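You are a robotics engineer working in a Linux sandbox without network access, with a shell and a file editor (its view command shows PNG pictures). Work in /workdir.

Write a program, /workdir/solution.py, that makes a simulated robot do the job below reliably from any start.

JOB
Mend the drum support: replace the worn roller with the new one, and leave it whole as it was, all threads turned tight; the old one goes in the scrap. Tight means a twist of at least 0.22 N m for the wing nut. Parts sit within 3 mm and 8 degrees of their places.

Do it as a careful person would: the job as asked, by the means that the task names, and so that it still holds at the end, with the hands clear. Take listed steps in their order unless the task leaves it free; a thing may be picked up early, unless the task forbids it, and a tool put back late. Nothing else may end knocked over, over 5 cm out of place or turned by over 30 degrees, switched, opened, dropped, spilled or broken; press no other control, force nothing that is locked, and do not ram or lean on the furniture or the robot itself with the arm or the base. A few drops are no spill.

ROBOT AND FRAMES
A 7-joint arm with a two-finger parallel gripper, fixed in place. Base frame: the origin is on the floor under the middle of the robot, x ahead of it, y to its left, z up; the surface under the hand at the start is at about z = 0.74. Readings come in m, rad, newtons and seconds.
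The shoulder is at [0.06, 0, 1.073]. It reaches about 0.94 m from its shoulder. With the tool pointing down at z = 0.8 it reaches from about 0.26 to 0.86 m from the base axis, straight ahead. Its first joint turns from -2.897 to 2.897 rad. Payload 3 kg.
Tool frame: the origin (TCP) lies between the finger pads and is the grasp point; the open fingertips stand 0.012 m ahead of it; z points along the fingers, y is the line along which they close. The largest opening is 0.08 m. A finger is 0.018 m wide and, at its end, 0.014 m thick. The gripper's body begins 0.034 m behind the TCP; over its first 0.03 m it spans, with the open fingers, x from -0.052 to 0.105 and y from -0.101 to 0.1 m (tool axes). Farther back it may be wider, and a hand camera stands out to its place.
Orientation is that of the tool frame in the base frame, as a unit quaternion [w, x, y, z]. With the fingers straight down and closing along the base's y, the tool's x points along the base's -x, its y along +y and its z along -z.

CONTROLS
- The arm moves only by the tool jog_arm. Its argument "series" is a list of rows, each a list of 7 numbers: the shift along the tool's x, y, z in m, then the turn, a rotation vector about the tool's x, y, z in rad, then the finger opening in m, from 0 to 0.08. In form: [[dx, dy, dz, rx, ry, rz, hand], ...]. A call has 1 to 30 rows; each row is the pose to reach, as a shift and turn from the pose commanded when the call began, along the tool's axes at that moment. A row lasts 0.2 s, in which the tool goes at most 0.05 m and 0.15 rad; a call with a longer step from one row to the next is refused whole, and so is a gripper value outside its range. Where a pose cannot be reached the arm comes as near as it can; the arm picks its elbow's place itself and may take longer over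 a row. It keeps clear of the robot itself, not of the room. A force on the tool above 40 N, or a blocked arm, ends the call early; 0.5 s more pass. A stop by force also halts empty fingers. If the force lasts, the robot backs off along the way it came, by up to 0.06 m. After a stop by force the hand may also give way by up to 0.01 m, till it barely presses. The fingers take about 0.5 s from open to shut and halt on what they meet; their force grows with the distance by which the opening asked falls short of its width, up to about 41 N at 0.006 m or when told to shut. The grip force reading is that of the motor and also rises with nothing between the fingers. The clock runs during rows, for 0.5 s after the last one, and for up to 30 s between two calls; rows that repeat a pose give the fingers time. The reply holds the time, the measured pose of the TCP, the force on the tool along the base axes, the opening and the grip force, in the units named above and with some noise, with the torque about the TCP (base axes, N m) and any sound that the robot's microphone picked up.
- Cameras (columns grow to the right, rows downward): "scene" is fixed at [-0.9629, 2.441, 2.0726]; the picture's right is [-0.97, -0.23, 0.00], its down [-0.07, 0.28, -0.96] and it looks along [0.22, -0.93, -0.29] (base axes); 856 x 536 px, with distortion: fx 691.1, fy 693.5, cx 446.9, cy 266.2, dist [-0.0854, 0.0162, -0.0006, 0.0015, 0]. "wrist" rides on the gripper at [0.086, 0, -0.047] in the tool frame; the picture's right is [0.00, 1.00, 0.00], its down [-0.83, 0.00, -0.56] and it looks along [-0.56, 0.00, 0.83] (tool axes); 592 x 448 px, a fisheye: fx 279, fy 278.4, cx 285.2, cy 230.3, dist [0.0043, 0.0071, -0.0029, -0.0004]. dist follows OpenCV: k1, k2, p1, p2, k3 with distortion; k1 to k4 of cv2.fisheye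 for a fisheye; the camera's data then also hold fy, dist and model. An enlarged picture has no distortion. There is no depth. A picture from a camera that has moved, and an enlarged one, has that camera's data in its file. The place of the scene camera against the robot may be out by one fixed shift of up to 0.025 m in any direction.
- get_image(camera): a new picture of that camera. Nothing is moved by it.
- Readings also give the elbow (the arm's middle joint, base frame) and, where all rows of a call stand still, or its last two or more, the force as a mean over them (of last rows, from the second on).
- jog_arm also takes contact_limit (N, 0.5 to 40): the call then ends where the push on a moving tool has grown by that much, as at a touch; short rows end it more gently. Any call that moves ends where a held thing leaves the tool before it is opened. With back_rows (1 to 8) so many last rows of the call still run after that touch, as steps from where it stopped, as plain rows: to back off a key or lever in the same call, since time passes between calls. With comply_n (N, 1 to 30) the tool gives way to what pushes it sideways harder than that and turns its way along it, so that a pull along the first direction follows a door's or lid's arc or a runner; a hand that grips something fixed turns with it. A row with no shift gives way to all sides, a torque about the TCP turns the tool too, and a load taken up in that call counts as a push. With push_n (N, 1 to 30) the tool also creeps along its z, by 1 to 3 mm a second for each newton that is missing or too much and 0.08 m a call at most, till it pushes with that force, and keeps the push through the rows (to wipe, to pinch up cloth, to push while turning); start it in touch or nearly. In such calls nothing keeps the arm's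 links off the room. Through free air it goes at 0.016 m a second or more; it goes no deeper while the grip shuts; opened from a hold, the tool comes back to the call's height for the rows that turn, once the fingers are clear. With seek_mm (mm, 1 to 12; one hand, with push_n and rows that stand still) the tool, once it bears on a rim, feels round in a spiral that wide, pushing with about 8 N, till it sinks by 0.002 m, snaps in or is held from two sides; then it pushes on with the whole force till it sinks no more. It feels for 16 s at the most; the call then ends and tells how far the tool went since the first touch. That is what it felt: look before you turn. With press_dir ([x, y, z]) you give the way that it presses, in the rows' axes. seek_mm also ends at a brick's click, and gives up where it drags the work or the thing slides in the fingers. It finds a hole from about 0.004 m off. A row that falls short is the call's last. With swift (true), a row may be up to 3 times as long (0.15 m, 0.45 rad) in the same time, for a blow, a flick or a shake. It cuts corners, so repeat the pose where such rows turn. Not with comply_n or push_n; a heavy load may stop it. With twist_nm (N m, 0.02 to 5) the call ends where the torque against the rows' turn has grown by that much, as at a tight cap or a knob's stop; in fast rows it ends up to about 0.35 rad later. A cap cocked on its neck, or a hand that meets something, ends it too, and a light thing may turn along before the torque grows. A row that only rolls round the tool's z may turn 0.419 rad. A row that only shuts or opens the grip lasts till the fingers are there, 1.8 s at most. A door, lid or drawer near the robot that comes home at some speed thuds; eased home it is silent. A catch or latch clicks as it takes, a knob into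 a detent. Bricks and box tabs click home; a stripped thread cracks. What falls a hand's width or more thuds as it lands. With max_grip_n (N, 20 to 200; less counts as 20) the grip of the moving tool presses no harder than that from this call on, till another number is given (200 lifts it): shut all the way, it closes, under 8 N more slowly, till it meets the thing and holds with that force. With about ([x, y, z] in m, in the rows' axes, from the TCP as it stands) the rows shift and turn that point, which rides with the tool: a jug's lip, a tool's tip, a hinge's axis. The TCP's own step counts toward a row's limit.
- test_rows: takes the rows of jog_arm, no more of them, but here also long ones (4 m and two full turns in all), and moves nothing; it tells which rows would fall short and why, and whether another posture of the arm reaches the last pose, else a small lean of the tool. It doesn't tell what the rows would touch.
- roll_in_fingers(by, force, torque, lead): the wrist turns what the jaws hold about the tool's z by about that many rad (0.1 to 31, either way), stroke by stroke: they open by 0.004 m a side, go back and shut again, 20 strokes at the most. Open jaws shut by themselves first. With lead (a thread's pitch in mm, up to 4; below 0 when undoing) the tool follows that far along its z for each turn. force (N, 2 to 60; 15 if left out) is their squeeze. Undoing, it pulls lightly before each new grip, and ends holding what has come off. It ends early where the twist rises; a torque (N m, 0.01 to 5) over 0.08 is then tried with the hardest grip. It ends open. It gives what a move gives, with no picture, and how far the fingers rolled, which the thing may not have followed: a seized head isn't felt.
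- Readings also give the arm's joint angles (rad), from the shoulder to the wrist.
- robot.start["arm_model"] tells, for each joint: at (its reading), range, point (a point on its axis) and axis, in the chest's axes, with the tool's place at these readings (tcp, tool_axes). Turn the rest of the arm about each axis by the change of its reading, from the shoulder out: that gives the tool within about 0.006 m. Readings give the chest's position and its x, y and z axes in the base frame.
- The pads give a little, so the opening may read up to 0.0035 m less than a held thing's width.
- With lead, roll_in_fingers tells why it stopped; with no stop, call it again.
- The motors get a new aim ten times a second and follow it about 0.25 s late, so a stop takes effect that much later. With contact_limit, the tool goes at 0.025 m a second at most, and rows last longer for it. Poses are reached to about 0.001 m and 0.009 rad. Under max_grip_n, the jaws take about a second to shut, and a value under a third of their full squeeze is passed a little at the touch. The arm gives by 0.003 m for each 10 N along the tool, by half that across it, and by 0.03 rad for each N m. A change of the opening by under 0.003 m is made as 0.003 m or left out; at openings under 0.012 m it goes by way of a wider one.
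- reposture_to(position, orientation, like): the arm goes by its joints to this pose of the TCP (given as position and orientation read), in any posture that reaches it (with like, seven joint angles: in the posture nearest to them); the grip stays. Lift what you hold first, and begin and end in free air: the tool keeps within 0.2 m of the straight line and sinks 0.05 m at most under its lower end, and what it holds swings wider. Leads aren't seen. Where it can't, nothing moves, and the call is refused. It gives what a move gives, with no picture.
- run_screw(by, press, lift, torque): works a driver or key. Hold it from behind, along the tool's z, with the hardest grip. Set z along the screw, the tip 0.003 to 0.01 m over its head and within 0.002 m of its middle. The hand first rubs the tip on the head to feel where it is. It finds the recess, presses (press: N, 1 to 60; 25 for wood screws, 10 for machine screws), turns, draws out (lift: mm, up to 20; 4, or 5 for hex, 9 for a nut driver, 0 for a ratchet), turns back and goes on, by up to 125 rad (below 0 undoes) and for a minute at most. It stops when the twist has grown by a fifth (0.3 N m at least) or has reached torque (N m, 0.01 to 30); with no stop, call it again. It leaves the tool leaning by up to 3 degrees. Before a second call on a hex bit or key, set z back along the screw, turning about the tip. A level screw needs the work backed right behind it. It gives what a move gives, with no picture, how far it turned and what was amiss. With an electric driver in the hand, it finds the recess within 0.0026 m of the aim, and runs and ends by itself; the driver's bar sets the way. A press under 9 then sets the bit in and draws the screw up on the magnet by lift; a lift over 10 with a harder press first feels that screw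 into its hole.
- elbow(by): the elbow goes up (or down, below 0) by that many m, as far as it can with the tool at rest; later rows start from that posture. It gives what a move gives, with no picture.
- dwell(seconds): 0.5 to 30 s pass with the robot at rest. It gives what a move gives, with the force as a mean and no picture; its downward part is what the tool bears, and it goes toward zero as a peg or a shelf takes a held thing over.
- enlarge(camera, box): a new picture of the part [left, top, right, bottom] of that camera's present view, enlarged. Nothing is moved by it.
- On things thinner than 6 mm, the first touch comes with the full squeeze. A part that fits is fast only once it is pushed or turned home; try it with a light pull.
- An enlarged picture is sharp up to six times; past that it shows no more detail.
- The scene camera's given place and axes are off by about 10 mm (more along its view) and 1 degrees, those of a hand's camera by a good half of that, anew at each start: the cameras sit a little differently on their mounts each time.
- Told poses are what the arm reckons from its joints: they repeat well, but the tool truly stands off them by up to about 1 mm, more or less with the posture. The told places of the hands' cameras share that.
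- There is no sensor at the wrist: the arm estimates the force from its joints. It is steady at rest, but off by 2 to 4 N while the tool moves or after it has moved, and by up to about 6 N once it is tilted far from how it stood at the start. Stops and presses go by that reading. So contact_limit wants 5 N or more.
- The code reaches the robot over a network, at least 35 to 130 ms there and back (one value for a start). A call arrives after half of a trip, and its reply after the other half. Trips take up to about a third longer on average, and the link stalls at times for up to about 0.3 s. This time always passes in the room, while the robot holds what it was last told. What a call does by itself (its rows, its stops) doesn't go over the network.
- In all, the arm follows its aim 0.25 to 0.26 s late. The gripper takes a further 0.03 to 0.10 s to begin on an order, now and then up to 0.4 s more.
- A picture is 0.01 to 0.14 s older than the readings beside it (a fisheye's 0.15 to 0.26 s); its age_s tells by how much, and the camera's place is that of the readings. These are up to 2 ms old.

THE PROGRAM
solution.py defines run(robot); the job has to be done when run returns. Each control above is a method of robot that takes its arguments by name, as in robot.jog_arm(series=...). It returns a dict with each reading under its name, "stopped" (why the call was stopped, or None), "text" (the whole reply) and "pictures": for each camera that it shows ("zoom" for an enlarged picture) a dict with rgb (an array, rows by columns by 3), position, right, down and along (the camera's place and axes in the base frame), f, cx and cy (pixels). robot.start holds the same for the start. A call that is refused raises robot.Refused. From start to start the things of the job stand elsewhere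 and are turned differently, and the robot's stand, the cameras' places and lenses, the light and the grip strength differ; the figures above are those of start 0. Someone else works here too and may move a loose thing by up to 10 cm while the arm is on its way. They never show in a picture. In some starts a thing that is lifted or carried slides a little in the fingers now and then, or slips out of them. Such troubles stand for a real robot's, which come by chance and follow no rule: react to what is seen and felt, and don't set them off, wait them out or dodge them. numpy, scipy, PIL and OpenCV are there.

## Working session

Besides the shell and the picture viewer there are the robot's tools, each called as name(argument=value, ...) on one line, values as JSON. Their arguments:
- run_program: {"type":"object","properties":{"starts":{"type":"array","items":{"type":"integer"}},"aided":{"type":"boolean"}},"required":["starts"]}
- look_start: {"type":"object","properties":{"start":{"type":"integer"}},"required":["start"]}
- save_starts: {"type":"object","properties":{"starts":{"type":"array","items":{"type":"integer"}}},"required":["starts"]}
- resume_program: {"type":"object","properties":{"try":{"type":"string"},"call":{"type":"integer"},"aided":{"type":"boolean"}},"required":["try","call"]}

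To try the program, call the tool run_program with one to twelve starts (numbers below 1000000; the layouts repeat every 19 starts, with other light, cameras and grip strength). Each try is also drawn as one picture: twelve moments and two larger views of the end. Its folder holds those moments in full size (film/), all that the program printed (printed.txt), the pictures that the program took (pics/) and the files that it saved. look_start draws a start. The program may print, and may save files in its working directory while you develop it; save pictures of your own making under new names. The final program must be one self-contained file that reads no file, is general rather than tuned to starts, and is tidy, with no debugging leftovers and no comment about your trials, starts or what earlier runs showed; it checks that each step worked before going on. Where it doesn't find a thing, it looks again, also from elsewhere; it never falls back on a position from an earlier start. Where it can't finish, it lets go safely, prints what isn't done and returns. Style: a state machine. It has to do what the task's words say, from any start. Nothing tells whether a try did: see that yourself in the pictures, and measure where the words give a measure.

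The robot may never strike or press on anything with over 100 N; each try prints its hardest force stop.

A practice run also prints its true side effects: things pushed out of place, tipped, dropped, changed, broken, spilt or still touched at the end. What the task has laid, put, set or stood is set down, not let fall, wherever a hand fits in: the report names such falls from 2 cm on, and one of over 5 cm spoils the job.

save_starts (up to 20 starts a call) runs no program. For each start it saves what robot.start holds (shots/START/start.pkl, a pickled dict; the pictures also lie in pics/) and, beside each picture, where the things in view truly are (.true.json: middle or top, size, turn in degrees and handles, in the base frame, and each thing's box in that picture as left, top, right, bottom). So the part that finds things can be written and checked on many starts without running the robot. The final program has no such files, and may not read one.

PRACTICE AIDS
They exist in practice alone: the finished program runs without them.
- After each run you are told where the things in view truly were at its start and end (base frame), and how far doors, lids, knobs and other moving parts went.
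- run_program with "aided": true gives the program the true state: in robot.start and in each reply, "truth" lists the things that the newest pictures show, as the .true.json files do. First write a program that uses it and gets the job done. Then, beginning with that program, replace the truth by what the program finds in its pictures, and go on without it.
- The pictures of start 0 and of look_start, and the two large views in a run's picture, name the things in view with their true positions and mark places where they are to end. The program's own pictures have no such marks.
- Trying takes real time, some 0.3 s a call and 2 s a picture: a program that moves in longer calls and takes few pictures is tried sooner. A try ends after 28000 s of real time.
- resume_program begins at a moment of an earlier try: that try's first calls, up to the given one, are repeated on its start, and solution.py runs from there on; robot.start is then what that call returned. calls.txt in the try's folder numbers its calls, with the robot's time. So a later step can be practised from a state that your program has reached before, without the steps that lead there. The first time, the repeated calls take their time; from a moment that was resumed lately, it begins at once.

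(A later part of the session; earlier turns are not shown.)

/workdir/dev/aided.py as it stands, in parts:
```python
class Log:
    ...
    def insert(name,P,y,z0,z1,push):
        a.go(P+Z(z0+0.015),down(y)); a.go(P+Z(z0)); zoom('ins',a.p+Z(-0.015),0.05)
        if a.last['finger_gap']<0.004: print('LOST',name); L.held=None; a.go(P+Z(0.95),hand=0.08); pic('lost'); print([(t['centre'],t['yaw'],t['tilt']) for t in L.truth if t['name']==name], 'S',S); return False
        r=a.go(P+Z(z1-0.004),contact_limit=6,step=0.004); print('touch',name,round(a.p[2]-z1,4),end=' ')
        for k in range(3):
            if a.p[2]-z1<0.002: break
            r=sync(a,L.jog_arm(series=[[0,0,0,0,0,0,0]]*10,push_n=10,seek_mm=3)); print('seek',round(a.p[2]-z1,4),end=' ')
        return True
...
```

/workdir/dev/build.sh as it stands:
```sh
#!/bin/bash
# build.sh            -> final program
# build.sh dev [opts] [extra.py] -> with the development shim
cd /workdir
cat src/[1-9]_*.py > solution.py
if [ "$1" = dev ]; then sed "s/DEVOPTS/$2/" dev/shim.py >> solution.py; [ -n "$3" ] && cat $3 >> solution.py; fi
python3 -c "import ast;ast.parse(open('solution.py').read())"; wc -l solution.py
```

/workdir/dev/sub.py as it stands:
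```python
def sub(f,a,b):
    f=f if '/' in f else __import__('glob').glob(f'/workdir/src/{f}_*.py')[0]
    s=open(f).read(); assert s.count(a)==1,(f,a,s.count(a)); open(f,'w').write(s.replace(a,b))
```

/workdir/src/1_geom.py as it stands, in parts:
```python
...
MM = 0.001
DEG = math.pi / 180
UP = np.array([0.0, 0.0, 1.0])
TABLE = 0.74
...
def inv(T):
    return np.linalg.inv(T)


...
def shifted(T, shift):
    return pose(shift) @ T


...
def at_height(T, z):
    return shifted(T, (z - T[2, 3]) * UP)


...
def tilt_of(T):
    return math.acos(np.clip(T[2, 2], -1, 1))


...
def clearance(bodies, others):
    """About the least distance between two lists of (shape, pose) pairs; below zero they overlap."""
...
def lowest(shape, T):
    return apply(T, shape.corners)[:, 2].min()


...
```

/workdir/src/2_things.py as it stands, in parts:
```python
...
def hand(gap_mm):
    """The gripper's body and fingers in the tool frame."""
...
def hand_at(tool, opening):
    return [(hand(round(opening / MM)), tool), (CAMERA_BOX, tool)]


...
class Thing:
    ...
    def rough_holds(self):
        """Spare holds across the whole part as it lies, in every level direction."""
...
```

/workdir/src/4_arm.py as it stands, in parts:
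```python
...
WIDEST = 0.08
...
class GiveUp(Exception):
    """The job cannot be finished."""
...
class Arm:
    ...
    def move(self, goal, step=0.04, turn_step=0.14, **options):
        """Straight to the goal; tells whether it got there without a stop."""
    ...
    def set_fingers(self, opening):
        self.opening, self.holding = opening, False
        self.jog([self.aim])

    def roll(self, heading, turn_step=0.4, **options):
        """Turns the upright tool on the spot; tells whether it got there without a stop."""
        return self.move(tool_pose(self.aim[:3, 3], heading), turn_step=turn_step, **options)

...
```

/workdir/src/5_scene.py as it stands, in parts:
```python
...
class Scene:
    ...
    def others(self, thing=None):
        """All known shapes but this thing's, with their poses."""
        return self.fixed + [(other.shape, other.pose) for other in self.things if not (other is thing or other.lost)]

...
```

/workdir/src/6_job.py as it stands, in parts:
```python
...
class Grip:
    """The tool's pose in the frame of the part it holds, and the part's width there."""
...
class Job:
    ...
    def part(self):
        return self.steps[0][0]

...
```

```bash
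cd /workdir && cat src/5_scene.py; cat dev/shim.py dev/inj_drop.py dev/tr.sh dev/sub.py dev/lib.py
```

```text
# ---------------------------------------------------------------- what is where

SUPPORT = [(PLATE, np.eye(4))] + [(shape, at @ SEATS[shape]) for at in STATIONS for shape in (ROLLER, BRACE)]
STACK = [(POSTS, np.eye(4)), (ROLLER, SEATS[ROLLER]), (BRACE, SEATS[BRACE])]
STACK_LEVELS = [0.012, 0.024, 0.036, 0.045, 0.053, 0.062]
MEASURING_LOOKS = [(0, 0.17, 0.07), (90, 0.15, 0.03), (90, 0.11, 0.13), (0, 0.11, 0.13), (-90, 0.15, 0.03),
                   (-90, 0.11, 0.11)]


def distinct(peaks, count):
    """The first poses of a search that differ from each other."""
    poses = []
    for _, T in peaks:
        if all(np.linalg.norm(T[:3, 3] - other[:3, 3]) > 0.008 or (T[:3, :3] * other[:3, :3]).sum() < 2.8
               for other in poses):
            poses.append(T)
            if len(poses) == count:
                break
    return poses


def warmth(view, shape, T, others):
    """How much redder than green the picture is just within the edges of a shape."""
    points = np.vstack([shape.middle, shape.points[view.edges(shape, T, others)]])
    red, green, _ = sample(view.rgb, view.project(apply(T, 0.9 * points + 0.1 * shape.middle))[None])[0].T + 10.0
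    return float(np.median((red - green) / (red + green)))


class Scene:
    """Finds the support and the loose things, and keeps what is known of them."""

    def __init__(self, camera):
        self.camera = camera
        self.worn, self.new = roller("worn roller", (0.07, 1)), roller("new roller", (-1, 0.07))
        self.clip, self.brace, self.nut, self.tray = clip(), brace(), wing_nut(), scrap_tray()
        self.things = [self.worn, self.new, self.clip, self.brace, self.nut, self.tray]
        self.plate = self.station = self.table = self.first_view = None
        self.worn_side, self.neutral = 0, 0.0
        self.fixed = []

    def others(self, thing=None):
        """All known shapes but this thing's, with their poses."""
        return self.fixed + [(other.shape, other.pose) for other in self.things if not (other is thing or other.lost)]

    def look(self, target, turn, height, back, radius=None):
        tool = self.camera.stand(target, turn, height, back)
        if self.table is not None:
            tool = shifted(tool, self.table.overlap(hand_at(tool, WIDEST)) * UP)
        self.camera.arm.travel(tool)
        return self.camera.take(target, radius)

    def overlook(self, plate):
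        return self.look(plate[:3, 3], 0, 0.38, 0.23)

    def find_support(self, heading):
        """Looks for the support on this heading, and for the side on which its roller is worn."""
        way = spun(heading)[:3, 0]
        self.camera.arm.travel(tool_pose(0.55 * way + 1.08 * UP, heading, -0.3))
        turns = [spun(yaw * DEG) for yaw in range(0, 360, 3)]
        starts = [shifted(T, 0.6 * way + TABLE * UP) for T in turns]
        for guess in distinct(search(self.camera.take(), SUPPORT, starts, 0.42, 0.005), 3):
            view = self.look(guess[:3, 3], 0, 0.36, 0.12)
            for T in distinct(search(view, SUPPORT, [shifted(T, guess[:3, 3]) for T in turns], 0.2, 0.003), 1):
                view = self.camera.take(T[:3, 3], 0.18)
                T, share = refine([view], SUPPORT, T, ROUGH, (), (8, 6, 4, 2, 1))
                braces = [(BRACE, T @ at @ SEATS[BRACE]) for at in STATIONS]
                warm = [warmth(view, ROLLER, T @ at @ SEATS[ROLLER], braces) for at in STATIONS]
                if share > FAIR_SHARE and abs(warm[0] - warm[1]) > 0.04:
                    self.worn_side, self.neutral = int(np.argmax(warm)), min(warm)
                    self.station = flat(at_height(T, TABLE)[:3, 3], yaw_of(T)) @ STATIONS[self.worn_side]
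                    return True
        return False

    def measure_station(self):
        """Measures the worn roller's station and the camera's mounting together, from several sides."""
        middle = np.array([0.015, 0, 0.05])
        rough = np.array([*apply(self.station, middle)[:2], 0, 0, 0])
        views, seen = [], []
        rows, values = [np.hstack([np.zeros((3, 2)), np.diag([0.3, 0.3, 0.1])])], [np.zeros(3)]
        for turn, height, back in MEASURING_LOOKS:
            target = np.array([*rough[:2], TABLE + middle[2]])
            view = self.look(target, turn * DEG, height, back, 0.065)
            starts = [flat(target - view.told[:3, :3] @ rough[2:] + rise * UP, yaw_of(self.station) + yaw * DEG)
                      @ pose(-middle) for rise in (0, -0.008, 0.008, -0.018, 0.018) for yaw in (-3, 0, 3)]
            fits = [refine([view], STACK, T, ROUGH, (), (4, 2.5, 1.5, 0.8))
                    for T in distinct(search(view, STACK, starts, 0.03, MM), 4)]
            T, share = max(fits, key=lambda f: f[1], default=(None, 0))
            if share > GOOD_SHARE:
                views.append(view)
                seen.append(T)
                rows.append(np.hstack([np.eye(3)[:, :2], -view.told[:3, :3]]))
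                values.append(apply(T, middle) - target[2] * UP)
                rough = np.linalg.lstsq(np.vstack(rows), np.concatenate(values), rcond=None)[0]
        if len(views) < 4:
            return False
        yaw = np.angle(sum(np.exp(1j * yaw_of(T)) for T in seen))

        def station(x):
            return flat(np.array([*rough[:2], TABLE]) + x[6:9], yaw + x[9]) @ pose(-middle * (1, 1, 0))

        def layout(x):
            for view in views:
                view.error = pose(rough[2:] + x[:3], x[3:6])
            return [(shape, station(x) @ T) for shape, T in STACK]

        x, shares = fit(views, layout, [5 * MM] * 3 + [0.7 * DEG] * 3 + [5 * MM, 5 * MM, 0.3 * MM, 2 * DEG],
                        (), (3, 2.5, 1.5, 0.8, 0.5))
        if np.median(shares) < 0.45:
            return False
        self.camera.error, self.station = pose(rough[2:] + x[:3], x[3:6]), station(x)
        self.plate = self.station @ inv(STATIONS[self.worn_side])
        sound = self.plate @ STATIONS[1 - self.worn_side]
        self.fixed = [(PLATE, self.plate), (POSTS, self.station), (POSTS, sound)]
        self.fixed += [(shape, sound @ T) for shape, T in SEATS.items()]
        for part in (self.worn, self.clip, self.brace, self.nut):
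            part.pose, part.lost = self.station @ SEATS[part.shape], False
        return True

    def map_table(self):
        view = self.overlook(self.plate)
        self.table = TableMap(view, self.plate, self.others())
        self.first_view = self.first_view or view
        return view

    def look_for(self, thing, *where):
        view = self.look(*where)
        if thing.lost:
            view.ignore(self.others(thing))
        return view

    def solids(self, thing):
        """The other shapes that neither pass through the thing nor bear it."""
        return [(shape, T) for shape, T in self.others(thing) if shape not in (POSTS, PLATE, TRAY)]

    def plausible(self, thing, view, T):
        """Whether the thing's colour is right, and the place is near and not that of something else."""
        solids = self.solids(thing)
        return (thing.warmth[0] < warmth(view, thing.shape, T, self.others(thing)) - self.neutral < thing.warmth[1]
                and self.table.room(T[:3, 3]) > -thing.shape.radius - 0.01 and apart(T[:3, 3], SHOULDER) < 0.9
                and all(apart(T[:3, 3], where[:3, 3]) > 0.02 for shape, where in solids if shape is thing.shape)
                and clearance([(thing.shape, T)], solids) > -4 * MM)

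    def matches(self, thing, view, starts, radius, cell, tries, spread=LOOSE, least=FAIR_SHARE):
        """(share, pose) of the places at which the thing fits the view, the best first."""
        others = self.others(thing)
        peaks = search(view, thing.alone, starts, radius, cell, others if radius < 0.02 else ())[:3000]
        middles = np.array([apply(T, thing.shape.middle) for _, T in peaks]).reshape(-1, 3)
        in_sight = ~hidden(middles, view.eye, self.solids(thing))
        found = []
        for T in distinct(itertools.compress(peaks, in_sight), tries):
            T, share = refine([view], thing.alone, T, spread, others, (max(2.5, 2 * cell / MM), 2, 1.2, 0.6))
            if share > least and self.plausible(thing, view, T):
                found.append((share, T))
        return sorted(found, key=lambda f: -f[0])

    def confirm(self, thing, guess):
        """The share of the thing's edges found in two close looks near the guess, and its pose."""
        middle, radius = apply(guess, thing.shape.middle), thing.shape.radius + 0.025
        height = max(0.15, 2.2 * thing.shape.radius)
        turns = thing.yaws(thing.rests[0][1] * DEG) if tilt_of(guess) < 10 * DEG else (-0.15, 0, 0.15)
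        starts = [turned(guess, yaw * UP) for yaw in turns]
        views, fits = [], [(0, None)]
        for turn, back in ((0, 0.05), (90 * DEG, 0.08), (-90 * DEG, 0.08)):
            view = self.look_for(thing, middle, turn, height * (0.85 if turn else 1), back, radius)
            for first, T in views:
                sight = unit(apply(T, thing.shape.middle) - first.eye)
                deeper = [shifted(T, sight * depth * MM) for depth in range(-18, 19, 3)]
                for T in distinct(search(view, thing.alone, deeper, 2 * MM, MM, self.others(thing)), 2):
                    fits.append(refine([first, view], thing.alone, T, LOOSE, self.others(thing), (3, 2, 1.2, 0.8, 0.5))[::-1])
            if max(share for share, _ in fits) > thing.sure:
                break
            views += [(view, T) for _, T in self.matches(thing, view, starts, 0.015, MM, 5)[:1]]
            if turn and not views:
                break
        return max(fits, key=lambda f: f[0])

    def look_round(self, thing, place, reach, turn=0.0):
        """Poses at which the thing may lie within reach of a place, on the table or up on the shaft."""
        view = self.look_for(thing, place, turn, 0.13 + reach, 0.04, reach + thing.shape.radius + 0.01)
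        found = self.matches(thing, view, thing.resting(place, [TABLE + 2 * MM], reach < 0.08), reach, MM, 30)
        shaft = self.station[:3, 3]
        if apart(place, shaft) < reach + 0.03:
            found += self.matches(thing, view, thing.resting(shaft, np.add(STACK_LEVELS, TABLE)), 0.05, MM, 30)
        return distinct(sorted(found, key=lambda f: -f[0]), 2)

    def sightings(self, thing):
        """Poses at which the thing may lie: where it was, where the table has changed, or anywhere."""
        if not thing.lost:
            yield thing.pose
        thing.lost = True
        view = self.map_table()
        last = self.station[:3, 3] if thing.pose is None else np.array([*thing.middle[:2], TABLE])
        loose = [(other.shape, other.pose) for other in self.things if not (other.lost or other is self.tray)]
        spots = changes(self.first_view, view, self.plate[:3, 3], loose)
        spots.sort(key=lambda spot: -spot[0] / (0.15 + apart(spot[1], last)))
        for place in [place for _, place in spots if self.table.room(place) > -0.04][:4]:
            yield from self.look_round(thing, place, 0.045)
        yield from distinct(self.matches(thing, view, thing.resting(self.plate[:3, 3], [TABLE]), 0.45, 3 * MM, 40), 3)
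        for turn in (0, 90 * DEG, -90 * DEG, 180 * DEG):
            yield from self.look_round(thing, last, 0.07, turn)
        places = grid(last, np.arange(-2, 3) * 0.16).reshape(-1, 3)
        for place in sorted(places, key=lambda place: apart(place, last)):
            if self.table.room(place) > -0.02 and 0.25 < apart(place, SHOULDER) < 0.85:
                yield from self.look_round(thing, place, 0.1, 70 * DEG)

    def locate(self, thing):
        """Finds the thing: at the first sure sighting, or else at the best of all."""
        best, most = None, FAIR_SHARE
        for guess in self.sightings(thing):
            share, T = self.confirm(thing, guess)
            if share > most:
                best, most = T, share
            if most > thing.sure:
                break
        if best is None:
            raise GiveUp(f"the {thing.name} cannot be found")
        searched = thing.lost
        self.note(thing, best)
        if searched:
            self.map_table()

    def note(self, thing, T):
        """Takes a measured pose over; a thing seen on its seat or flat on the table is put exactly there."""
        if thing.pose is not None:
            T = thing.like(T, thing.pose)
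        thing.pose, thing.lost = T, False
        if self.seated(thing):
            seat = self.station @ SEATS[thing.shape]
            thing.pose = seat if thing is self.brace else flat(seat[:3, 3], yaw_of(T))
        elif self.on_table(thing):
            thing.pose = at_height(levelled(T), TABLE)

    def seated(self, part):
        return (part.shape in SEATS and tilt_of(part.pose) < 6 * DEG
                and np.linalg.norm(part.pose[:3, 3] - (self.station @ SEATS[part.shape])[:3, 3]) < 2.8 * MM)

    def on_table(self, thing):
        return (tilt_of(thing.pose) < 6 * DEG and abs(thing.pose[2, 3] - TABLE) < 3 * MM
                and clearance([(thing.shape, shifted(thing.pose, -2 * MM * UP))], self.others(thing)) > 0)

    def in_tray(self, part):
        middle = apply(inv(self.tray.pose), part.middle)
        return abs(middle[:2]).max() < 0.05 and lowest(part.shape, part.pose) < TABLE + 0.008

    def on_stud(self, part):
        return apart(part.pose[:3, 3], self.station[:3, 3]) < 4 * MM and tilt_of(part.pose) < 30 * DEG

    def free_places(self, part):
        """Places on the bare table with room to stand a part, the handiest first."""
        places = grid(self.station[:3, 3], np.arange(-0.4, 0.4, 0.02)).reshape(-1, 3)
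        out = np.linalg.norm(places[:, :2] - SHOULDER[:2], axis=1)
        free = (self.table.room(places) > 0.07) & (out > 0.36) & (out < 0.72)
        for shape, T in self.others(part):
            free &= shape.distance(apply(inv(T), places + 2 * MM * UP)) > 0.07
        effort = np.linalg.norm(places - self.station[:3, 3], axis=1) + 0.5 * out
        return places[free][np.argsort(effort[free])]


# ================= development shim (not part of the final program) =================
import pickle, re, os
OPT = dict(DEVOPTS)
_LOG = open('trace.txt', 'w')
def _log(*a): print(*a, file=_LOG, flush=True)
_NAMES={'wing nut':(NUT,.012),'shaft brace':(BRACE,.005),'triangle clip':(CLIP,.004),'roller':(ROLLER,.012),'worn roller':(ROLLER,.012),'scrap tray':(TRAY,.014)}
class _Robot:
    def __init__(s, r): s.r=r; s.start=r.start; s.Refused=r.Refused; s.n=0; s.truth=r.start.get('truth') or []; s.k=0; s.tag=''; s.t=0; s.j3=0; s.j=0
    def __getattr__(s, name):
        def f(**kw):
            rep=getattr(s.r,name)(**kw); s.n+=1; s.truth=rep.get('truth') or s.truth; s.t=rep.get('time_s',s.t)
            if rep.get('pictures'):
                P=list(rep['pictures'].values())[0]; s.k+=1; A=s.job.arm
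                if OPT.get('save',1):
                    pickle.dump(dict(P,tcp=A.pose[:3,3],R=A.pose[:3,:3],gap=A.gap,truth=rep.get('truth'),err=s.job.camera.error),open(f'{s.k:03d}_{s.tag}.pkl','wb'))
                _log(f'      pic {s.k} call {s.n}')
            else:
                s.j=rep['joint angles']
                if abs(s.j[2])>OPT.get('j3',.9) and abs(s.j[2])>s.j3+.15 or OPT.get('joints'): _log('  JOINTS',s.n,s.j,rep['position'],rep['elbow'])
                s.j3=max(abs(s.j[2]),s.j3-.02)
                opts={k:v for k,v in kw.items() if k!='series'}; heard=re.findall(r'heard[^\n]*',rep['text'])
                if opts or rep['stopped'] or heard or 'out of reach' in rep['text'] or OPT.get('all'):
                    _log(f"      #{s.n} {opts} p{rep['position']} F{rep['force']} T{rep['wrist_torque'][2]} gap{rep['finger_gap']} {(rep['stopped'] or '')[:50]} {heard} {'REACH' if 'out of reach' in rep['text'] else ''}")
            return rep
        return f
def _err(R, thing, T):
    c=apply(T,thing.shape.middle+(np.array([.0005,0,0]) if thing.shape is CLIP else 0))
    L=[t for t in R.truth if t['name'] in _NAMES and _NAMES[t['name']][0] is thing.shape]
    s=f"{thing.name} {c.round(4)} yaw{yaw_of(T)/DEG:.0f} tilt{tilt_of(T)/DEG:.1f}"
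    if L:
        t=min(L,key=lambda t:np.linalg.norm(c-t['centre'])); s+=f" e{((c-t['centre'])*1000).round(1)} dyaw{wrap(yaw_of(T)/DEG-t['yaw']-90,thing.rests[0][1]):.1f} ttilt{t['tilt']}"
    return s
def run(robot):
    R=_Robot(robot); job=Job(R); R.job=job; sc=job.scene
    def wrapm(obj,name,after=None,before=None):
        f=getattr(obj,name)
        def g(*a,**k):
            if before: before(*a)
            r=f(*a,**k)
            if after: after(r,*a)
            return r
        setattr(obj,name,g)
    for st in State:
        if st is not State.END:
            def before(st=st):
                R.tag=st.name.lower()+('_'+job.part.name.split()[0] if job.steps else ''); _log(f'{R.tag} call {R.n} t{R.t} p{job.arm.pose[:3,3].round(4)} gap{job.arm.gap} push{job.arm.push:.1f}')
            wrapm(job,st.name.lower(),before=before)
    wrapm(job,'recover',before=lambda m:_log('MISHAP',m))
    wrapm(sc,'measure_station',lambda r:_log('  station',r,sc.station[:3,3].round(4),round(yaw_of(sc.station)/DEG,2),'cam',(sc.camera.error[:3,3]*1000).round(1),(rotvec(sc.camera.error)/DEG).round(2),[t['centre'] for t in R.truth if t['name']=='worn roller']))
    wrapm(sc,'confirm',lambda r,th,g:_log('  confirm',round(r[0],2),_err(R,th,r[1]) if r[1] is not None else ('NONE',g[:3,3].round(3))))
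    wrapm(sc,'matches',lambda r,th,v,st,rad,*a:_log('    match',rad,[f'{q:.2f} '+_err(R,th,T) for q,T in r[:2]]))
    wrapm(sc,'look_round',before=lambda th,p,r,*a:_log('   round',p[:2].round(3),r))
    wrapm(job,'pick',lambda r:_log('  held',job.grip.width,job.grip.regular,'pitch',round(lean_and_heading(job.arm.aim)[0]@job.arm.aim[:3,1]/DEG),'level',round(job.grip.level_pitch/DEG),'gap',job.arm.gap))
    _w=globals()['warmth']
    def w(*a):
        r=_w(*a); R.q[-1:]=[R.q[-1]+1j*round(r,2)] if R.q else []; return r
    globals()['warmth']=w
    _ref=globals()['refine']
    def ref(*a,**k):
        T,q=_ref(*a,**k); R.q.append(round(float(q),2)); return T,q
    R.q=[]; globals()['refine']=ref
    for o,n in((sc,'confirm'),(sc,'matches'),(job,'see_grip'),(sc,'measure_station'),(sc,'find_support')):
        def aft(r,*a):
            if R.q: _log('      q',sorted(R.q,key=lambda q:-q.real)[:6] if len(R.q)>18 else R.q); R.q=[]
        wrapm(o,n,aft)
    def g0(): R.g0=job.grip.tool.copy()
    def g1(r):
        d=inv(job.grip.tool)[:3,3]-inv(R.g0)[:3,3]
        _log('  grip',(d*1000).round(1),(rotvec(inv(job.grip.tool)@R.g0)/DEG).round(1),_err(R,job.part,job.arm.pose@inv(job.grip.tool)))
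    wrapm(job,'see_grip',g1,g0)
    wrapm(job.arm,'resisting_twist',lambda r:_log('  twist',round(r,2),[t['yaw'] for t in R.truth if t['name']=='wing nut']))
    if 'INJECT' in globals(): INJECT(job,R,wrapm)
    job.run()
    print('calls',R.n,'pics',R.k,'t',R.t)
def INJECT(job,R,wrapm):
    rng=np.random.default_rng(int(abs(R.start['position'][0])*1e4)+OPT.get('seed',0)); count={}; flag=[False]; N=OPT.get('drops',{})
    def before(tool):
        key=(job.part.name,job.goal)
        if job.grip.regular and count.get(key,0)<N.get(job.part.name.split()[0],0): flag[0]=key
    wrapm(job,'carry',before=before,after=lambda r,t:flag.__setitem__(0,False))
    real=R.__getattr__('jog_arm')
    def jog(**kw):
        rows=kw['series']
        if flag[0] and math.hypot(*rows[-1][:2])>.06:
            count[flag[0]]=count.get(flag[0],0)+1; flag[0]=False; job.tries=job.mishaps=0
            k=int(rng.integers(1,len(rows)-1)); rows=[r[:6]+[min(.08,job.arm.gap+.012) if i>=k else 0] for i,r in enumerate(rows[:k+2])]
            real(series=rows); rep=real(series=[[0]*7]); _log('INJECTED DROP at',rep['position']); return dict(rep,stopped='the held thing left the tool')
        return real(**kw)
    R.jog_arm=jog
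#!/bin/bash
# condensed trace: dev/tr.sh run [from-pattern] [lines]
awk -v p="${2:-INJECTED|MISHAP}" '$0~p{n=1} n' runs/$1/trace.txt | grep -v "pic \|match\|^      q\|contact_limit.*changed by\|twist_nm.*  \[\] $\|contact_limit.*  \[\] $" | sed 's/ push.*//; s/ t[0-9.]* p/ p/; s/  */ /g' | cut -c1-${W:-135} | head -${3:-60}
def sub(f,a,b):
    f=f if '/' in f else __import__('glob').glob(f'/workdir/src/{f}_*.py')[0]
    s=open(f).read(); assert s.count(a)==1,(f,a,s.count(a)); open(f,'w').write(s.replace(a,b))
import pickle,glob,json,time,sys,os,re
for _f in sorted(glob.glob('/workdir/src/[1-9]_*.py')): exec(compile(open(_f).read(),_f,'exec'))
def loadv(f,err=None,gap=None):
    P=pickle.load(open(f,'rb')); T=np.eye(4); T[:3,:3]=P['R']; T[:3,3]=P['tcp']
    v=View(P,P.get('err',np.eye(4)) if err is None else err); v.fingers=[(hand(round(1000*P.get('gap',gap or 0.08))),T)]; v.truth=P.get('truth'); v.tool=T; return v
def truestation(v):
    w=[t for t in v.truth if t['name']=='worn roller'][0]
    return flat([*w['centre'][:2],.74],math.radians(w['yaw']+90))
NAMES={'wing nut':(NUT,.012),'shaft brace':(BRACE,.005),'triangle clip':(CLIP,.004),'roller':(ROLLER,.012),'worn roller':(ROLLER,.012),'scrap tray':(TRAY,.014)}
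def truepose(t):
    k,h=NAMES[t['name']]; T=flat([*t['centre'][:2],t['centre'][2]-h],math.radians(t['yaw']+90))
    if k is CLIP: T=T@pose((-.003,0,0))
    return k,T
def draw(v,targets,others=(),zoom=1,col=(0,255,255)):
    im=cv2.resize(v.rgb[...,::-1],None,fx=zoom,fy=zoom,interpolation=cv2.INTER_CUBIC)
    for sh,T in targets:
        i=v.edges(sh,T,list(targets)+list(others))
        for p in v.project(apply(T,sh.points[i])):
            if abs(p).max()<5000: cv2.circle(im,(int(((p[0]+.5)*zoom-.5)*16),int(((p[1]+.5)*zoom-.5)*16)),12,col,-1,cv2.LINE_AA,4)
    return im
def mont(ims,cols,w=592,path='/tmp/m.png'):
    ims=[cv2.resize(i,(w,int(i.shape[0]*w/i.shape[1])),interpolation=cv2.INTER_AREA) for i in ims]; h=max(i.shape[0] for i in ims)
    ims=[np.pad(i,((0,h-i.shape[0]),(0,0),(0,0))) for i in ims]; ims+=[ims[0]*0]*(-len(ims)%cols)
    cv2.imwrite(path,np.vstack([np.hstack(ims[k:k+cols]) for k in range(0,len(ims),cols)]))
class _Cam: pass
def mkscene(st,on=('worn','clip','brace')):
    sc=Scene(_Cam()); sc.station=st; sc.plate=st@inv(STATIONS[0]); sound=sc.plate@STATIONS[1]
    sc.fixed=[(PLATE,sc.plate),(POSTS,st),(POSTS,sound)]+[(s,sound@T) for s,T in SEATS.items()]
    for n in on: p=getattr(sc,n); p.pose,p.lost=st@SEATS[p.shape],False
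    return sc
```

```bash
cd /workdir && cat > /tmp/e.py <<'EOF'
import sys; sys.path.insert(0,'/workdir/dev')
from sub import sub
sub('6','''    tool: np.ndarray
    width: float
    regular: bool = True

    @property
    def opening(self):
        return min(WIDEST, self.width + 0.02)
''','''    tool: np.ndarray
    width: float
    opening: float
    regular: bool = True
''')
sub('6','''    bodies = hand_at(tool, opening)
    room = clearance(bodies, scene.others(part))
    if room < MM or min(lowest(shape, T) for shape, T in bodies) < TABLE - MM:
        return math.inf
''','''    bodies = hand_at(tool, opening)
    if min(lowest(shape, T) for shape, T in bodies) < TABLE - MM:
        return math.inf
    room = math.inf
    for rise in (0, 0.015, 0.035):
        room = min(room, clearance(hand_at(shifted(tool, rise * UP), opening), scene.others(part)))
        if room < 0.8 * MM:
            return math.inf
''')
sub('6','''    lying = tilt_of(part.pose) > 45 * DEG
    for hold, side, pitch in itertools.product(part.holds, (1, -1), (0, -10, 10, -20, 20, 35, 50)):
''','''    lying = tilt_of(part.pose) > 45 * DEG
    holds = [(hold, 0, LOW_CLEARANCE if lying else TIP_CLEARANCE) for hold in part.holds]
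    holds += [(hold, 4, gap) for hold in part.rough_holds() for gap in (LOW_CLEARANCE, 4.6 * MM)]
    for (hold, doubt, gap), side, pitch in itertools.product(holds, (1, -1), (0, -10, 10, -20, 20, 35, 50)):
''')
sub('6','''        rise = floor + (0 if lying else TIP_CLEARANCE) - lowest(hand(0), tool)
        if rise > 4.5 * MM:
            continue
        tool = shifted(tool, max(rise, -6 * MM if lying else 0) * UP)
        grip = Grip(inv(part.pose) @ tool, hold.width)
''','''        rise = floor + gap - lowest(hand(0), tool)
        if rise > 4.5 * MM:
            continue
        tool = shifted(tool, max(rise, -6 * MM if lying or doubt else 0) * UP)
        grip = Grip(inv(part.pose) @ tool, hold.width, min(WIDEST, hold.width + (0.012 if doubt else 0.02)))
''')
sub('6','''        cost = 2 * (not grip.regular) + 0.8''','''        cost = doubt + 2 * (not grip.regular) + 0.8''')
sub('6','''TIP_CLEARANCE = 2.8 * MM
''','''TIP_CLEARANCE = 2.8 * MM
LOW_CLEARANCE = 1.0 * MM
''')
sub('6','''        arm.set_fingers(PAST_WINGS)
        arm.roll(heading)
''','''        arm.set_fingers(PAST_WINGS)
        arm.move(at_height(arm.aim, height + 5 * MM))
        arm.roll(heading)
''')
sub('6','''            part.pose, part.lost = arm.pose @ inv(self.grip.tool), False
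''','''            part.pose = arm.pose @ inv(self.grip.tool)
            part.lost = tilt_of(part.pose) > 10 * DEG
''')
sub('6','''        arm = self.arm
        print(f"{self.part.name}: {mishap}")
''','''        arm = self.arm
        if not self.steps:
            raise GiveUp(mishap)
        print(f"{self.part.name}: {mishap}")
''')
sub('6','''        if self.part.lost:
            self.part.pose''','''        if self.part.lost and self.grip:
            self.part.pose''')
sub('6','''        print(f"Stopped, as {reason}. Not done:", "; ".join(f"{doing[goal]} the {part.name}" for part, goal in self.steps))
''','''        left = dict.fromkeys(f"{doing[goal]} the {part.name}" for part, goal in self.steps)
        print(f"Stopped, as {reason}. Not done: {'; '.join(left) or 'moving the hand clear'}.")
''')
EOF
python3 /tmp/e.py && dev/build.sh dev "save=1,drops=dict(wing=1)" dev/inj_drop.py; ls runs | tail -12
```

```text
1607 solution.py
017_start29
017_start30
017_start33
017_start34
017_start35
017_start36
018_start18
018_start26
018_start35
018_start36
018_start41
019_start35
```

run_program(starts=[35,36,41,3,6,7,8,10], aided=true)

```text
start 35: the program ran to its end; ended at 819 s after 535 calls; force stops 0; side effects: none; picture: runs/020_start35/film.png
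truly, at the start (base frame, m): roller middle [0.71, -0.02, 0.764], turned -90.0 degrees; shaft brace middle [0.735, -0.02, 0.795], turned -90.0 degrees; roller middle [0.564, -0.307, 0.752], turned -97.0 degrees; shaft brace middle [0.735, -0.18, 0.795], turned -90.0 degrees; triangle clip middle [0.713, -0.02, 0.78], turned -90.0 degrees; wing nut middle [0.71, -0.02, 0.805], turned -90.0 degrees; triangle clip middle [0.713, -0.18, 0.78], turned -90.0 degrees; wing nut middle [0.71, -0.18, 0.805], turned -90.0 degrees; worn roller middle [0.71, -0.18, 0.764], turned -90.0 degrees; scrap top [0.71, 0.18, 0.744], turned -90.0 degrees
truly, at the end (base frame, m): roller middle [0.71, -0.02, 0.764], turned -90.0 degrees; shaft brace middle [0.735, -0.02, 0.795], turned -90.0 degrees; roller middle [0.71, -0.18, 0.764], turned -82.0 degrees; shaft brace middle [0.735, -0.181, 0.795], turned -90.0 degrees; triangle clip middle [0.713, -0.02, 0.78], turned -90.0 degrees; wing nut middle [0.71, -0.02, 0.805], turned -90.0 degrees; triangle clip middle [0.713, -0.18, 0.78], turned -90.0 degrees; wing nut middle [0.71, -0.18, 0.805], turned 86.0 degrees; worn roller middle [0.706, 0.18, 0.756], turned -75.0 degrees; scrap top [0.71, 0.18, 0.744], turned -90.0 degrees; scrap tray middle [0.71, 0.18, 0.754], turned -90.0 degrees; leaflet middle [0.949, -0.031, 0.873], turned -73.0 degrees
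wing nut: it has slipped out of the fingers
wing nut: it has slipped out of the fingers
The new roller is fitted and made fast; the worn one is in the scrap tray.
calls 535 pics 82 t 819.1

start 36: the program ran to its end; ended at 884 s after 499 calls; force stops 0; side effects: none; picture: runs/020_start36/film.png
truly, at the start (base frame, m): roller middle [0.66, 0.13, 0.764], turned -90.0 degrees; shaft brace middle [0.685, 0.13, 0.795], turned -90.0 degrees; roller middle [0.536, -0.084, 0.752], turned 44.0 degrees; shaft brace middle [0.685, -0.03, 0.795], turned -90.0 degrees; triangle clip middle [0.663, 0.13, 0.78], turned -90.0 degrees; wing nut middle [0.66, 0.13, 0.805], turned -90.0 degrees; triangle clip middle [0.663, -0.03, 0.78], turned -90.0 degrees; wing nut middle [0.66, -0.03, 0.805], turned -90.0 degrees; worn roller middle [0.66, -0.03, 0.764], turned -90.0 degrees; scrap top [0.66, 0.33, 0.744], turned -90.0 degrees
truly, at the end (base frame, m): roller middle [0.66, 0.13, 0.764], turned -90.0 degrees; shaft brace middle [0.685, 0.13, 0.795], turned -90.0 degrees; roller middle [0.536, -0.084, 0.752], turned 44.0 degrees; shaft brace middle [0.685, -0.03, 0.795], turned -90.0 degrees; triangle clip middle [0.663, 0.13, 0.78], turned -90.0 degrees; wing nut middle [0.66, 0.13, 0.805], turned -90.0 degrees; triangle clip middle [0.663, -0.03, 0.78], turned -90.0 degrees; wing nut middle [0.626, -0.019, 0.757], turned -138.0 degrees; worn roller middle [0.66, -0.03, 0.764], turned -90.0 degrees; scrap top [0.66, 0.33, 0.744], turned -90.0 degrees
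wing nut: it has slipped out of the fingers
wing nut: it is not where it was
Stopped, as the hand cannot get at the wing nut. Not done: taking off the wing nut; taking off the brace; taking off the clip; scrapping the worn roller; fitting the new roller; fitting the clip; fitting the brace; fitting the wing nut.
calls 499 pics 141 t 883.6

start 41: the program ran to its end; ended at 460 s after 299 calls; force stops 0; side effects: none; picture: runs/020_start41/film.png
truly, at the start (base frame, m): roller middle [0.41, 0.594, 0.764], turned -45.0 degrees; shaft brace middle [0.428, 0.612, 0.795], turned -45.0 degrees; roller middle [0.675, 0.437, 0.752], turned -168.0 degrees; shaft brace middle [0.541, 0.499, 0.795], turned -45.0 degrees; triangle clip middle [0.412, 0.596, 0.78], turned -45.0 degrees; wing nut middle [0.41, 0.594, 0.805], turned -45.0 degrees; triangle clip middle [0.525, 0.483, 0.78], turned -45.0 degrees; wing nut middle [0.523, 0.481, 0.805], turned -45.0 degrees; worn roller middle [0.523, 0.481, 0.764], turned -45.0 degrees; scrap top [0.269, 0.735, 0.744], turned -45.0 degrees
truly, at the end (base frame, m): roller middle [0.41, 0.594, 0.764], turned -45.0 degrees; shaft brace middle [0.428, 0.612, 0.795], turned -45.0 degrees; roller middle [0.675, 0.437, 0.752], turned -168.0 degrees; shaft brace middle [0.541, 0.499, 0.795], turned -45.0 degrees; triangle clip middle [0.412, 0.596, 0.78], turned -45.0 degrees; wing nut middle [0.41, 0.594, 0.805], turned -45.0 degrees; triangle clip middle [0.525, 0.483, 0.78], turned -45.0 degrees; wing nut middle [0.504, 0.453, 0.757], turned -13.0 degrees; worn roller middle [0.523, 0.481, 0.764], turned -42.0 degrees; scrap top [0.269, 0.735, 0.744], turned -45.0 degrees
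wing nut: it has slipped out of the fingers
Stopped, as the hand cannot get at the wing nut. Not done: taking off the wing nut; taking off the brace; taking off the clip; scrapping the worn roller; fitting the new roller; fitting the clip; fitting the brace; fitting the wing nut.
calls 299 pics 72 t 459.5

start 3: the program ran to its end; ended at 601 s after 424 calls; force stops 0; side effects: none; picture: runs/020_start3/film.png
truly, at the start (base frame, m): roller middle [0.41, 0.594, 0.764], turned -45.0 degrees; shaft brace middle [0.428, 0.612, 0.795], turned -45.0 degrees; roller middle [0.675, 0.437, 0.752], turned -168.0 degrees; shaft brace middle [0.541, 0.499, 0.795], turned -45.0 degrees; triangle clip middle [0.412, 0.596, 0.78], turned -45.0 degrees; wing nut middle [0.41, 0.594, 0.805], turned -45.0 degrees; triangle clip middle [0.525, 0.483, 0.78], turned -45.0 degrees; wing nut middle [0.523, 0.481, 0.805], turned -45.0 degrees; worn roller middle [0.523, 0.481, 0.764], turned -45.0 degrees; scrap top [0.269, 0.735, 0.744], turned -45.0 degrees
truly, at the end (base frame, m): roller middle [0.41, 0.594, 0.764], turned -45.0 degrees; shaft brace middle [0.428, 0.612, 0.795], turned -45.0 degrees; roller middle [0.675, 0.437, 0.752], turned -168.0 degrees; shaft brace middle [0.541, 0.499, 0.795], turned -45.0 degrees; triangle clip middle [0.412, 0.596, 0.78], turned -45.0 degrees; wing nut middle [0.41, 0.594, 0.805], turned -45.0 degrees; triangle clip middle [0.525, 0.483, 0.78], turned -45.0 degrees; wing nut middle [0.445, 0.29, 0.746], turned -73.0 degrees; worn roller middle [0.523, 0.481, 0.764], turned -45.0 degrees; scrap top [0.269, 0.735, 0.744], turned -45.0 degrees
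wing nut: it has slipped out of the fingers
wing nut: the fingers have not closed on it properly
wing nut: the fingers have not closed on it properly
wing nut: the fingers have not closed on it properly
wing nut: the fingers have not closed on it properly
wing nut: it has slipped out of the fingers
Stopped, as the wing nut will not go where it should. Not done: taking off the wing nut; taking off the brace; taking off the clip; scrapping the worn roller; fitting the new roller; fitting the clip; fitting the brace; fitting the wing nut.
calls 424 pics 92 t 601.2

start 6: the program ran to its end; ended at 972 s after 624 calls; force stops 3, the hardest at 57 N; side effects: none; picture: runs/020_start6/film.png
truly, at the start (base frame, m): roller middle [0.66, 0.13, 0.764], turned -90.0 degrees; shaft brace middle [0.685, 0.13, 0.795], turned -90.0 degrees; roller middle [0.494, -0.162, 0.752], turned -90.0 degrees; shaft brace middle [0.685, -0.03, 0.795], turned -90.0 degrees; triangle clip middle [0.663, 0.13, 0.78], turned -90.0 degrees; wing nut middle [0.66, 0.13, 0.805], turned -90.0 degrees; triangle clip middle [0.663, -0.03, 0.78], turned -90.0 degrees; wing nut middle [0.66, -0.03, 0.805], turned -90.0 degrees; worn roller middle [0.66, -0.03, 0.764], turned -90.0 degrees; scrap top [0.66, 0.33, 0.744], turned -90.0 degrees; scrap tray middle [0.66, 0.33, 0.754], turned -90.0 degrees
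truly, at the end (base frame, m): roller middle [0.66, 0.13, 0.764], turned -90.0 degrees; shaft brace middle [0.685, 0.13, 0.795], turned -90.0 degrees; roller middle [0.66, -0.03, 0.764], turned -74.0 degrees; shaft brace middle [0.684, -0.031, 0.795], turned -90.0 degrees; triangle clip middle [0.663, 0.13, 0.78], turned -90.0 degrees; wing nut middle [0.66, 0.13, 0.805], turned -90.0 degrees; worn roller middle [0.659, 0.329, 0.756], turned -38.0 degrees; scrap top [0.66, 0.33, 0.744], turned -90.0 degrees; scrap tray middle [0.66, 0.33, 0.754], turned -90.0 degrees
wing nut: it has slipped out of the fingers
wing nut: the arm has met something
wing nut: the arm has met something
wing nut: the arm has met something
wing nut: it has slipped out of the fingers
brace: it has slipped out of the fingers
wing nut: it has slipped out of the fingers
The new roller is fitted and made fast; the worn one is in the scrap tray.
calls 624 pics 104 t 971.9

start 7: the program ran to its end; ended at 824 s after 575 calls; force stops 1, the hardest at 40 N; side effects: none; picture: runs/020_start7/film.png
truly, at the start (base frame, m): roller middle [0.66, 0.13, 0.764], turned -90.0 degrees; shaft brace middle [0.685, 0.13, 0.795], turned -90.0 degrees; roller middle [0.74, -0.193, 0.752], turned -155.0 degrees; shaft brace middle [0.685, -0.03, 0.795], turned -90.0 degrees; triangle clip middle [0.663, 0.13, 0.78], turned -90.0 degrees; wing nut middle [0.66, 0.13, 0.805], turned -90.0 degrees; triangle clip middle [0.663, -0.03, 0.78], turned -90.0 degrees; wing nut middle [0.66, -0.03, 0.805], turned -90.0 degrees; worn roller middle [0.66, -0.03, 0.764], turned -90.0 degrees; scrap top [0.66, 0.33, 0.744], turned -90.0 degrees
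truly, at the end (base frame, m): roller middle [0.66, 0.13, 0.764], turned -90.0 degrees; shaft brace middle [0.685, 0.13, 0.795], turned -90.0 degrees; roller middle [0.66, -0.03, 0.764], turned -128.0 degrees; shaft brace middle [0.685, -0.03, 0.795], turned -91.0 degrees; triangle clip middle [0.663, 0.13, 0.78], turned -90.0 degrees; wing nut middle [0.66, 0.13, 0.805], turned -90.0 degrees; triangle clip middle [0.663, -0.03, 0.78], turned -90.0 degrees; wing nut middle [0.66, -0.03, 0.805], turned 78.0 degrees; worn roller middle [0.659, 0.328, 0.756], turned -45.0 degrees; scrap top [0.66, 0.33, 0.744], turned -90.0 degrees; scrap tray middle [0.66, 0.33, 0.754], turned -90.0 degrees
wing nut: it has slipped out of the fingers
wing nut: it has slipped out of the fingers
wing nut: the arm has met something
The new roller is fitted and made fast; the worn one is in the scrap tray.
calls 575 pics 86 t 824.4

start 8: the program ran to its end; ended at 961 s after 632 calls; force stops 0; side effects: none; picture: runs/020_start8/film.png
truly, at the start (base frame, m): roller middle [0.516, 0.559, 0.764], turned -45.0 degrees; shaft brace middle [0.534, 0.576, 0.795], turned -45.0 degrees; roller middle [0.539, 0.311, 0.752], turned 24.0 degrees; shaft brace middle [0.647, 0.463, 0.795], turned -45.0 degrees; triangle clip middle [0.518, 0.561, 0.78], turned -45.0 degrees; wing nut middle [0.516, 0.559, 0.805], turned -45.0 degrees; triangle clip middle [0.631, 0.447, 0.78], turned -45.0 degrees; wing nut middle [0.629, 0.446, 0.805], turned -45.0 degrees; worn roller middle [0.629, 0.446, 0.764], turned -45.0 degrees; scrap top [0.375, 0.7, 0.744], turned -45.0 degrees
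truly, at the end (base frame, m): roller middle [0.516, 0.559, 0.764], turned -45.0 degrees; shaft brace middle [0.534, 0.576, 0.795], turned -45.0 degrees; roller middle [0.629, 0.445, 0.764], turned 38.0 degrees; shaft brace middle [0.647, 0.463, 0.795], turned -45.0 degrees; triangle clip middle [0.518, 0.561, 0.78], turned -45.0 degrees; wing nut middle [0.516, 0.559, 0.805], turned -45.0 degrees; worn roller middle [0.373, 0.698, 0.756], turned -46.0 degrees; scrap top [0.375, 0.701, 0.744], turned -45.0 degrees; scrap tray middle [0.375, 0.701, 0.754], turned -45.0 degrees; leaflet middle [0.774, 0.723, 0.873], turned -49.0 degrees
wing nut: it has slipped out of the fingers
brace: it is not where it was
wing nut: it has slipped out of the fingers
The new roller is fitted and made fast; the worn one is in the scrap tray.
calls 632 pics 99 t 960.8

start 10: the program ran to its end; ended at 832 s after 569 calls; force stops 1, the hardest at 40 N; side effects: none; picture: runs/020_start10/film.png
truly, at the start (base frame, m): roller middle [0.66, -0.02, 0.764], turned -90.0 degrees; shaft brace middle [0.685, -0.02, 0.795], turned -90.0 degrees; roller middle [0.467, -0.205, 0.752], turned 132.0 degrees; shaft brace middle [0.685, -0.18, 0.795], turned -90.0 degrees; triangle clip middle [0.663, -0.02, 0.78], turned -90.0 degrees; wing nut middle [0.66, -0.02, 0.805], turned -90.0 degrees; triangle clip middle [0.663, -0.18, 0.78], turned -90.0 degrees; wing nut middle [0.66, -0.18, 0.805], turned -90.0 degrees; worn roller middle [0.66, -0.18, 0.764], turned -90.0 degrees; scrap top [0.66, 0.18, 0.744], turned -90.0 degrees
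truly, at the end (base frame, m): roller middle [0.66, -0.02, 0.764], turned -90.0 degrees; shaft brace middle [0.685, -0.02, 0.795], turned -90.0 degrees; roller middle [0.66, -0.18, 0.764], turned 149.0 degrees; shaft brace middle [0.685, -0.18, 0.795], turned -90.0 degrees; triangle clip middle [0.663, -0.02, 0.78], turned -90.0 degrees; wing nut middle [0.66, -0.02, 0.805], turned -90.0 degrees; worn roller middle [0.656, 0.179, 0.756], turned -78.0 degrees; scrap top [0.661, 0.18, 0.744], turned -90.0 degrees; scrap tray middle [0.661, 0.18, 0.754], turned -90.0 degrees; leaflet middle [0.951, -0.083, 0.873], turned -106.0 degrees
wing nut: it has slipped out of the fingers
brace: the arm has met something
wing nut: it has slipped out of the fingers
wing nut: it is not where it was
The new roller is fitted and made fast; the worn one is in the scrap tray.
calls 569 pics 93 t 831.9
```

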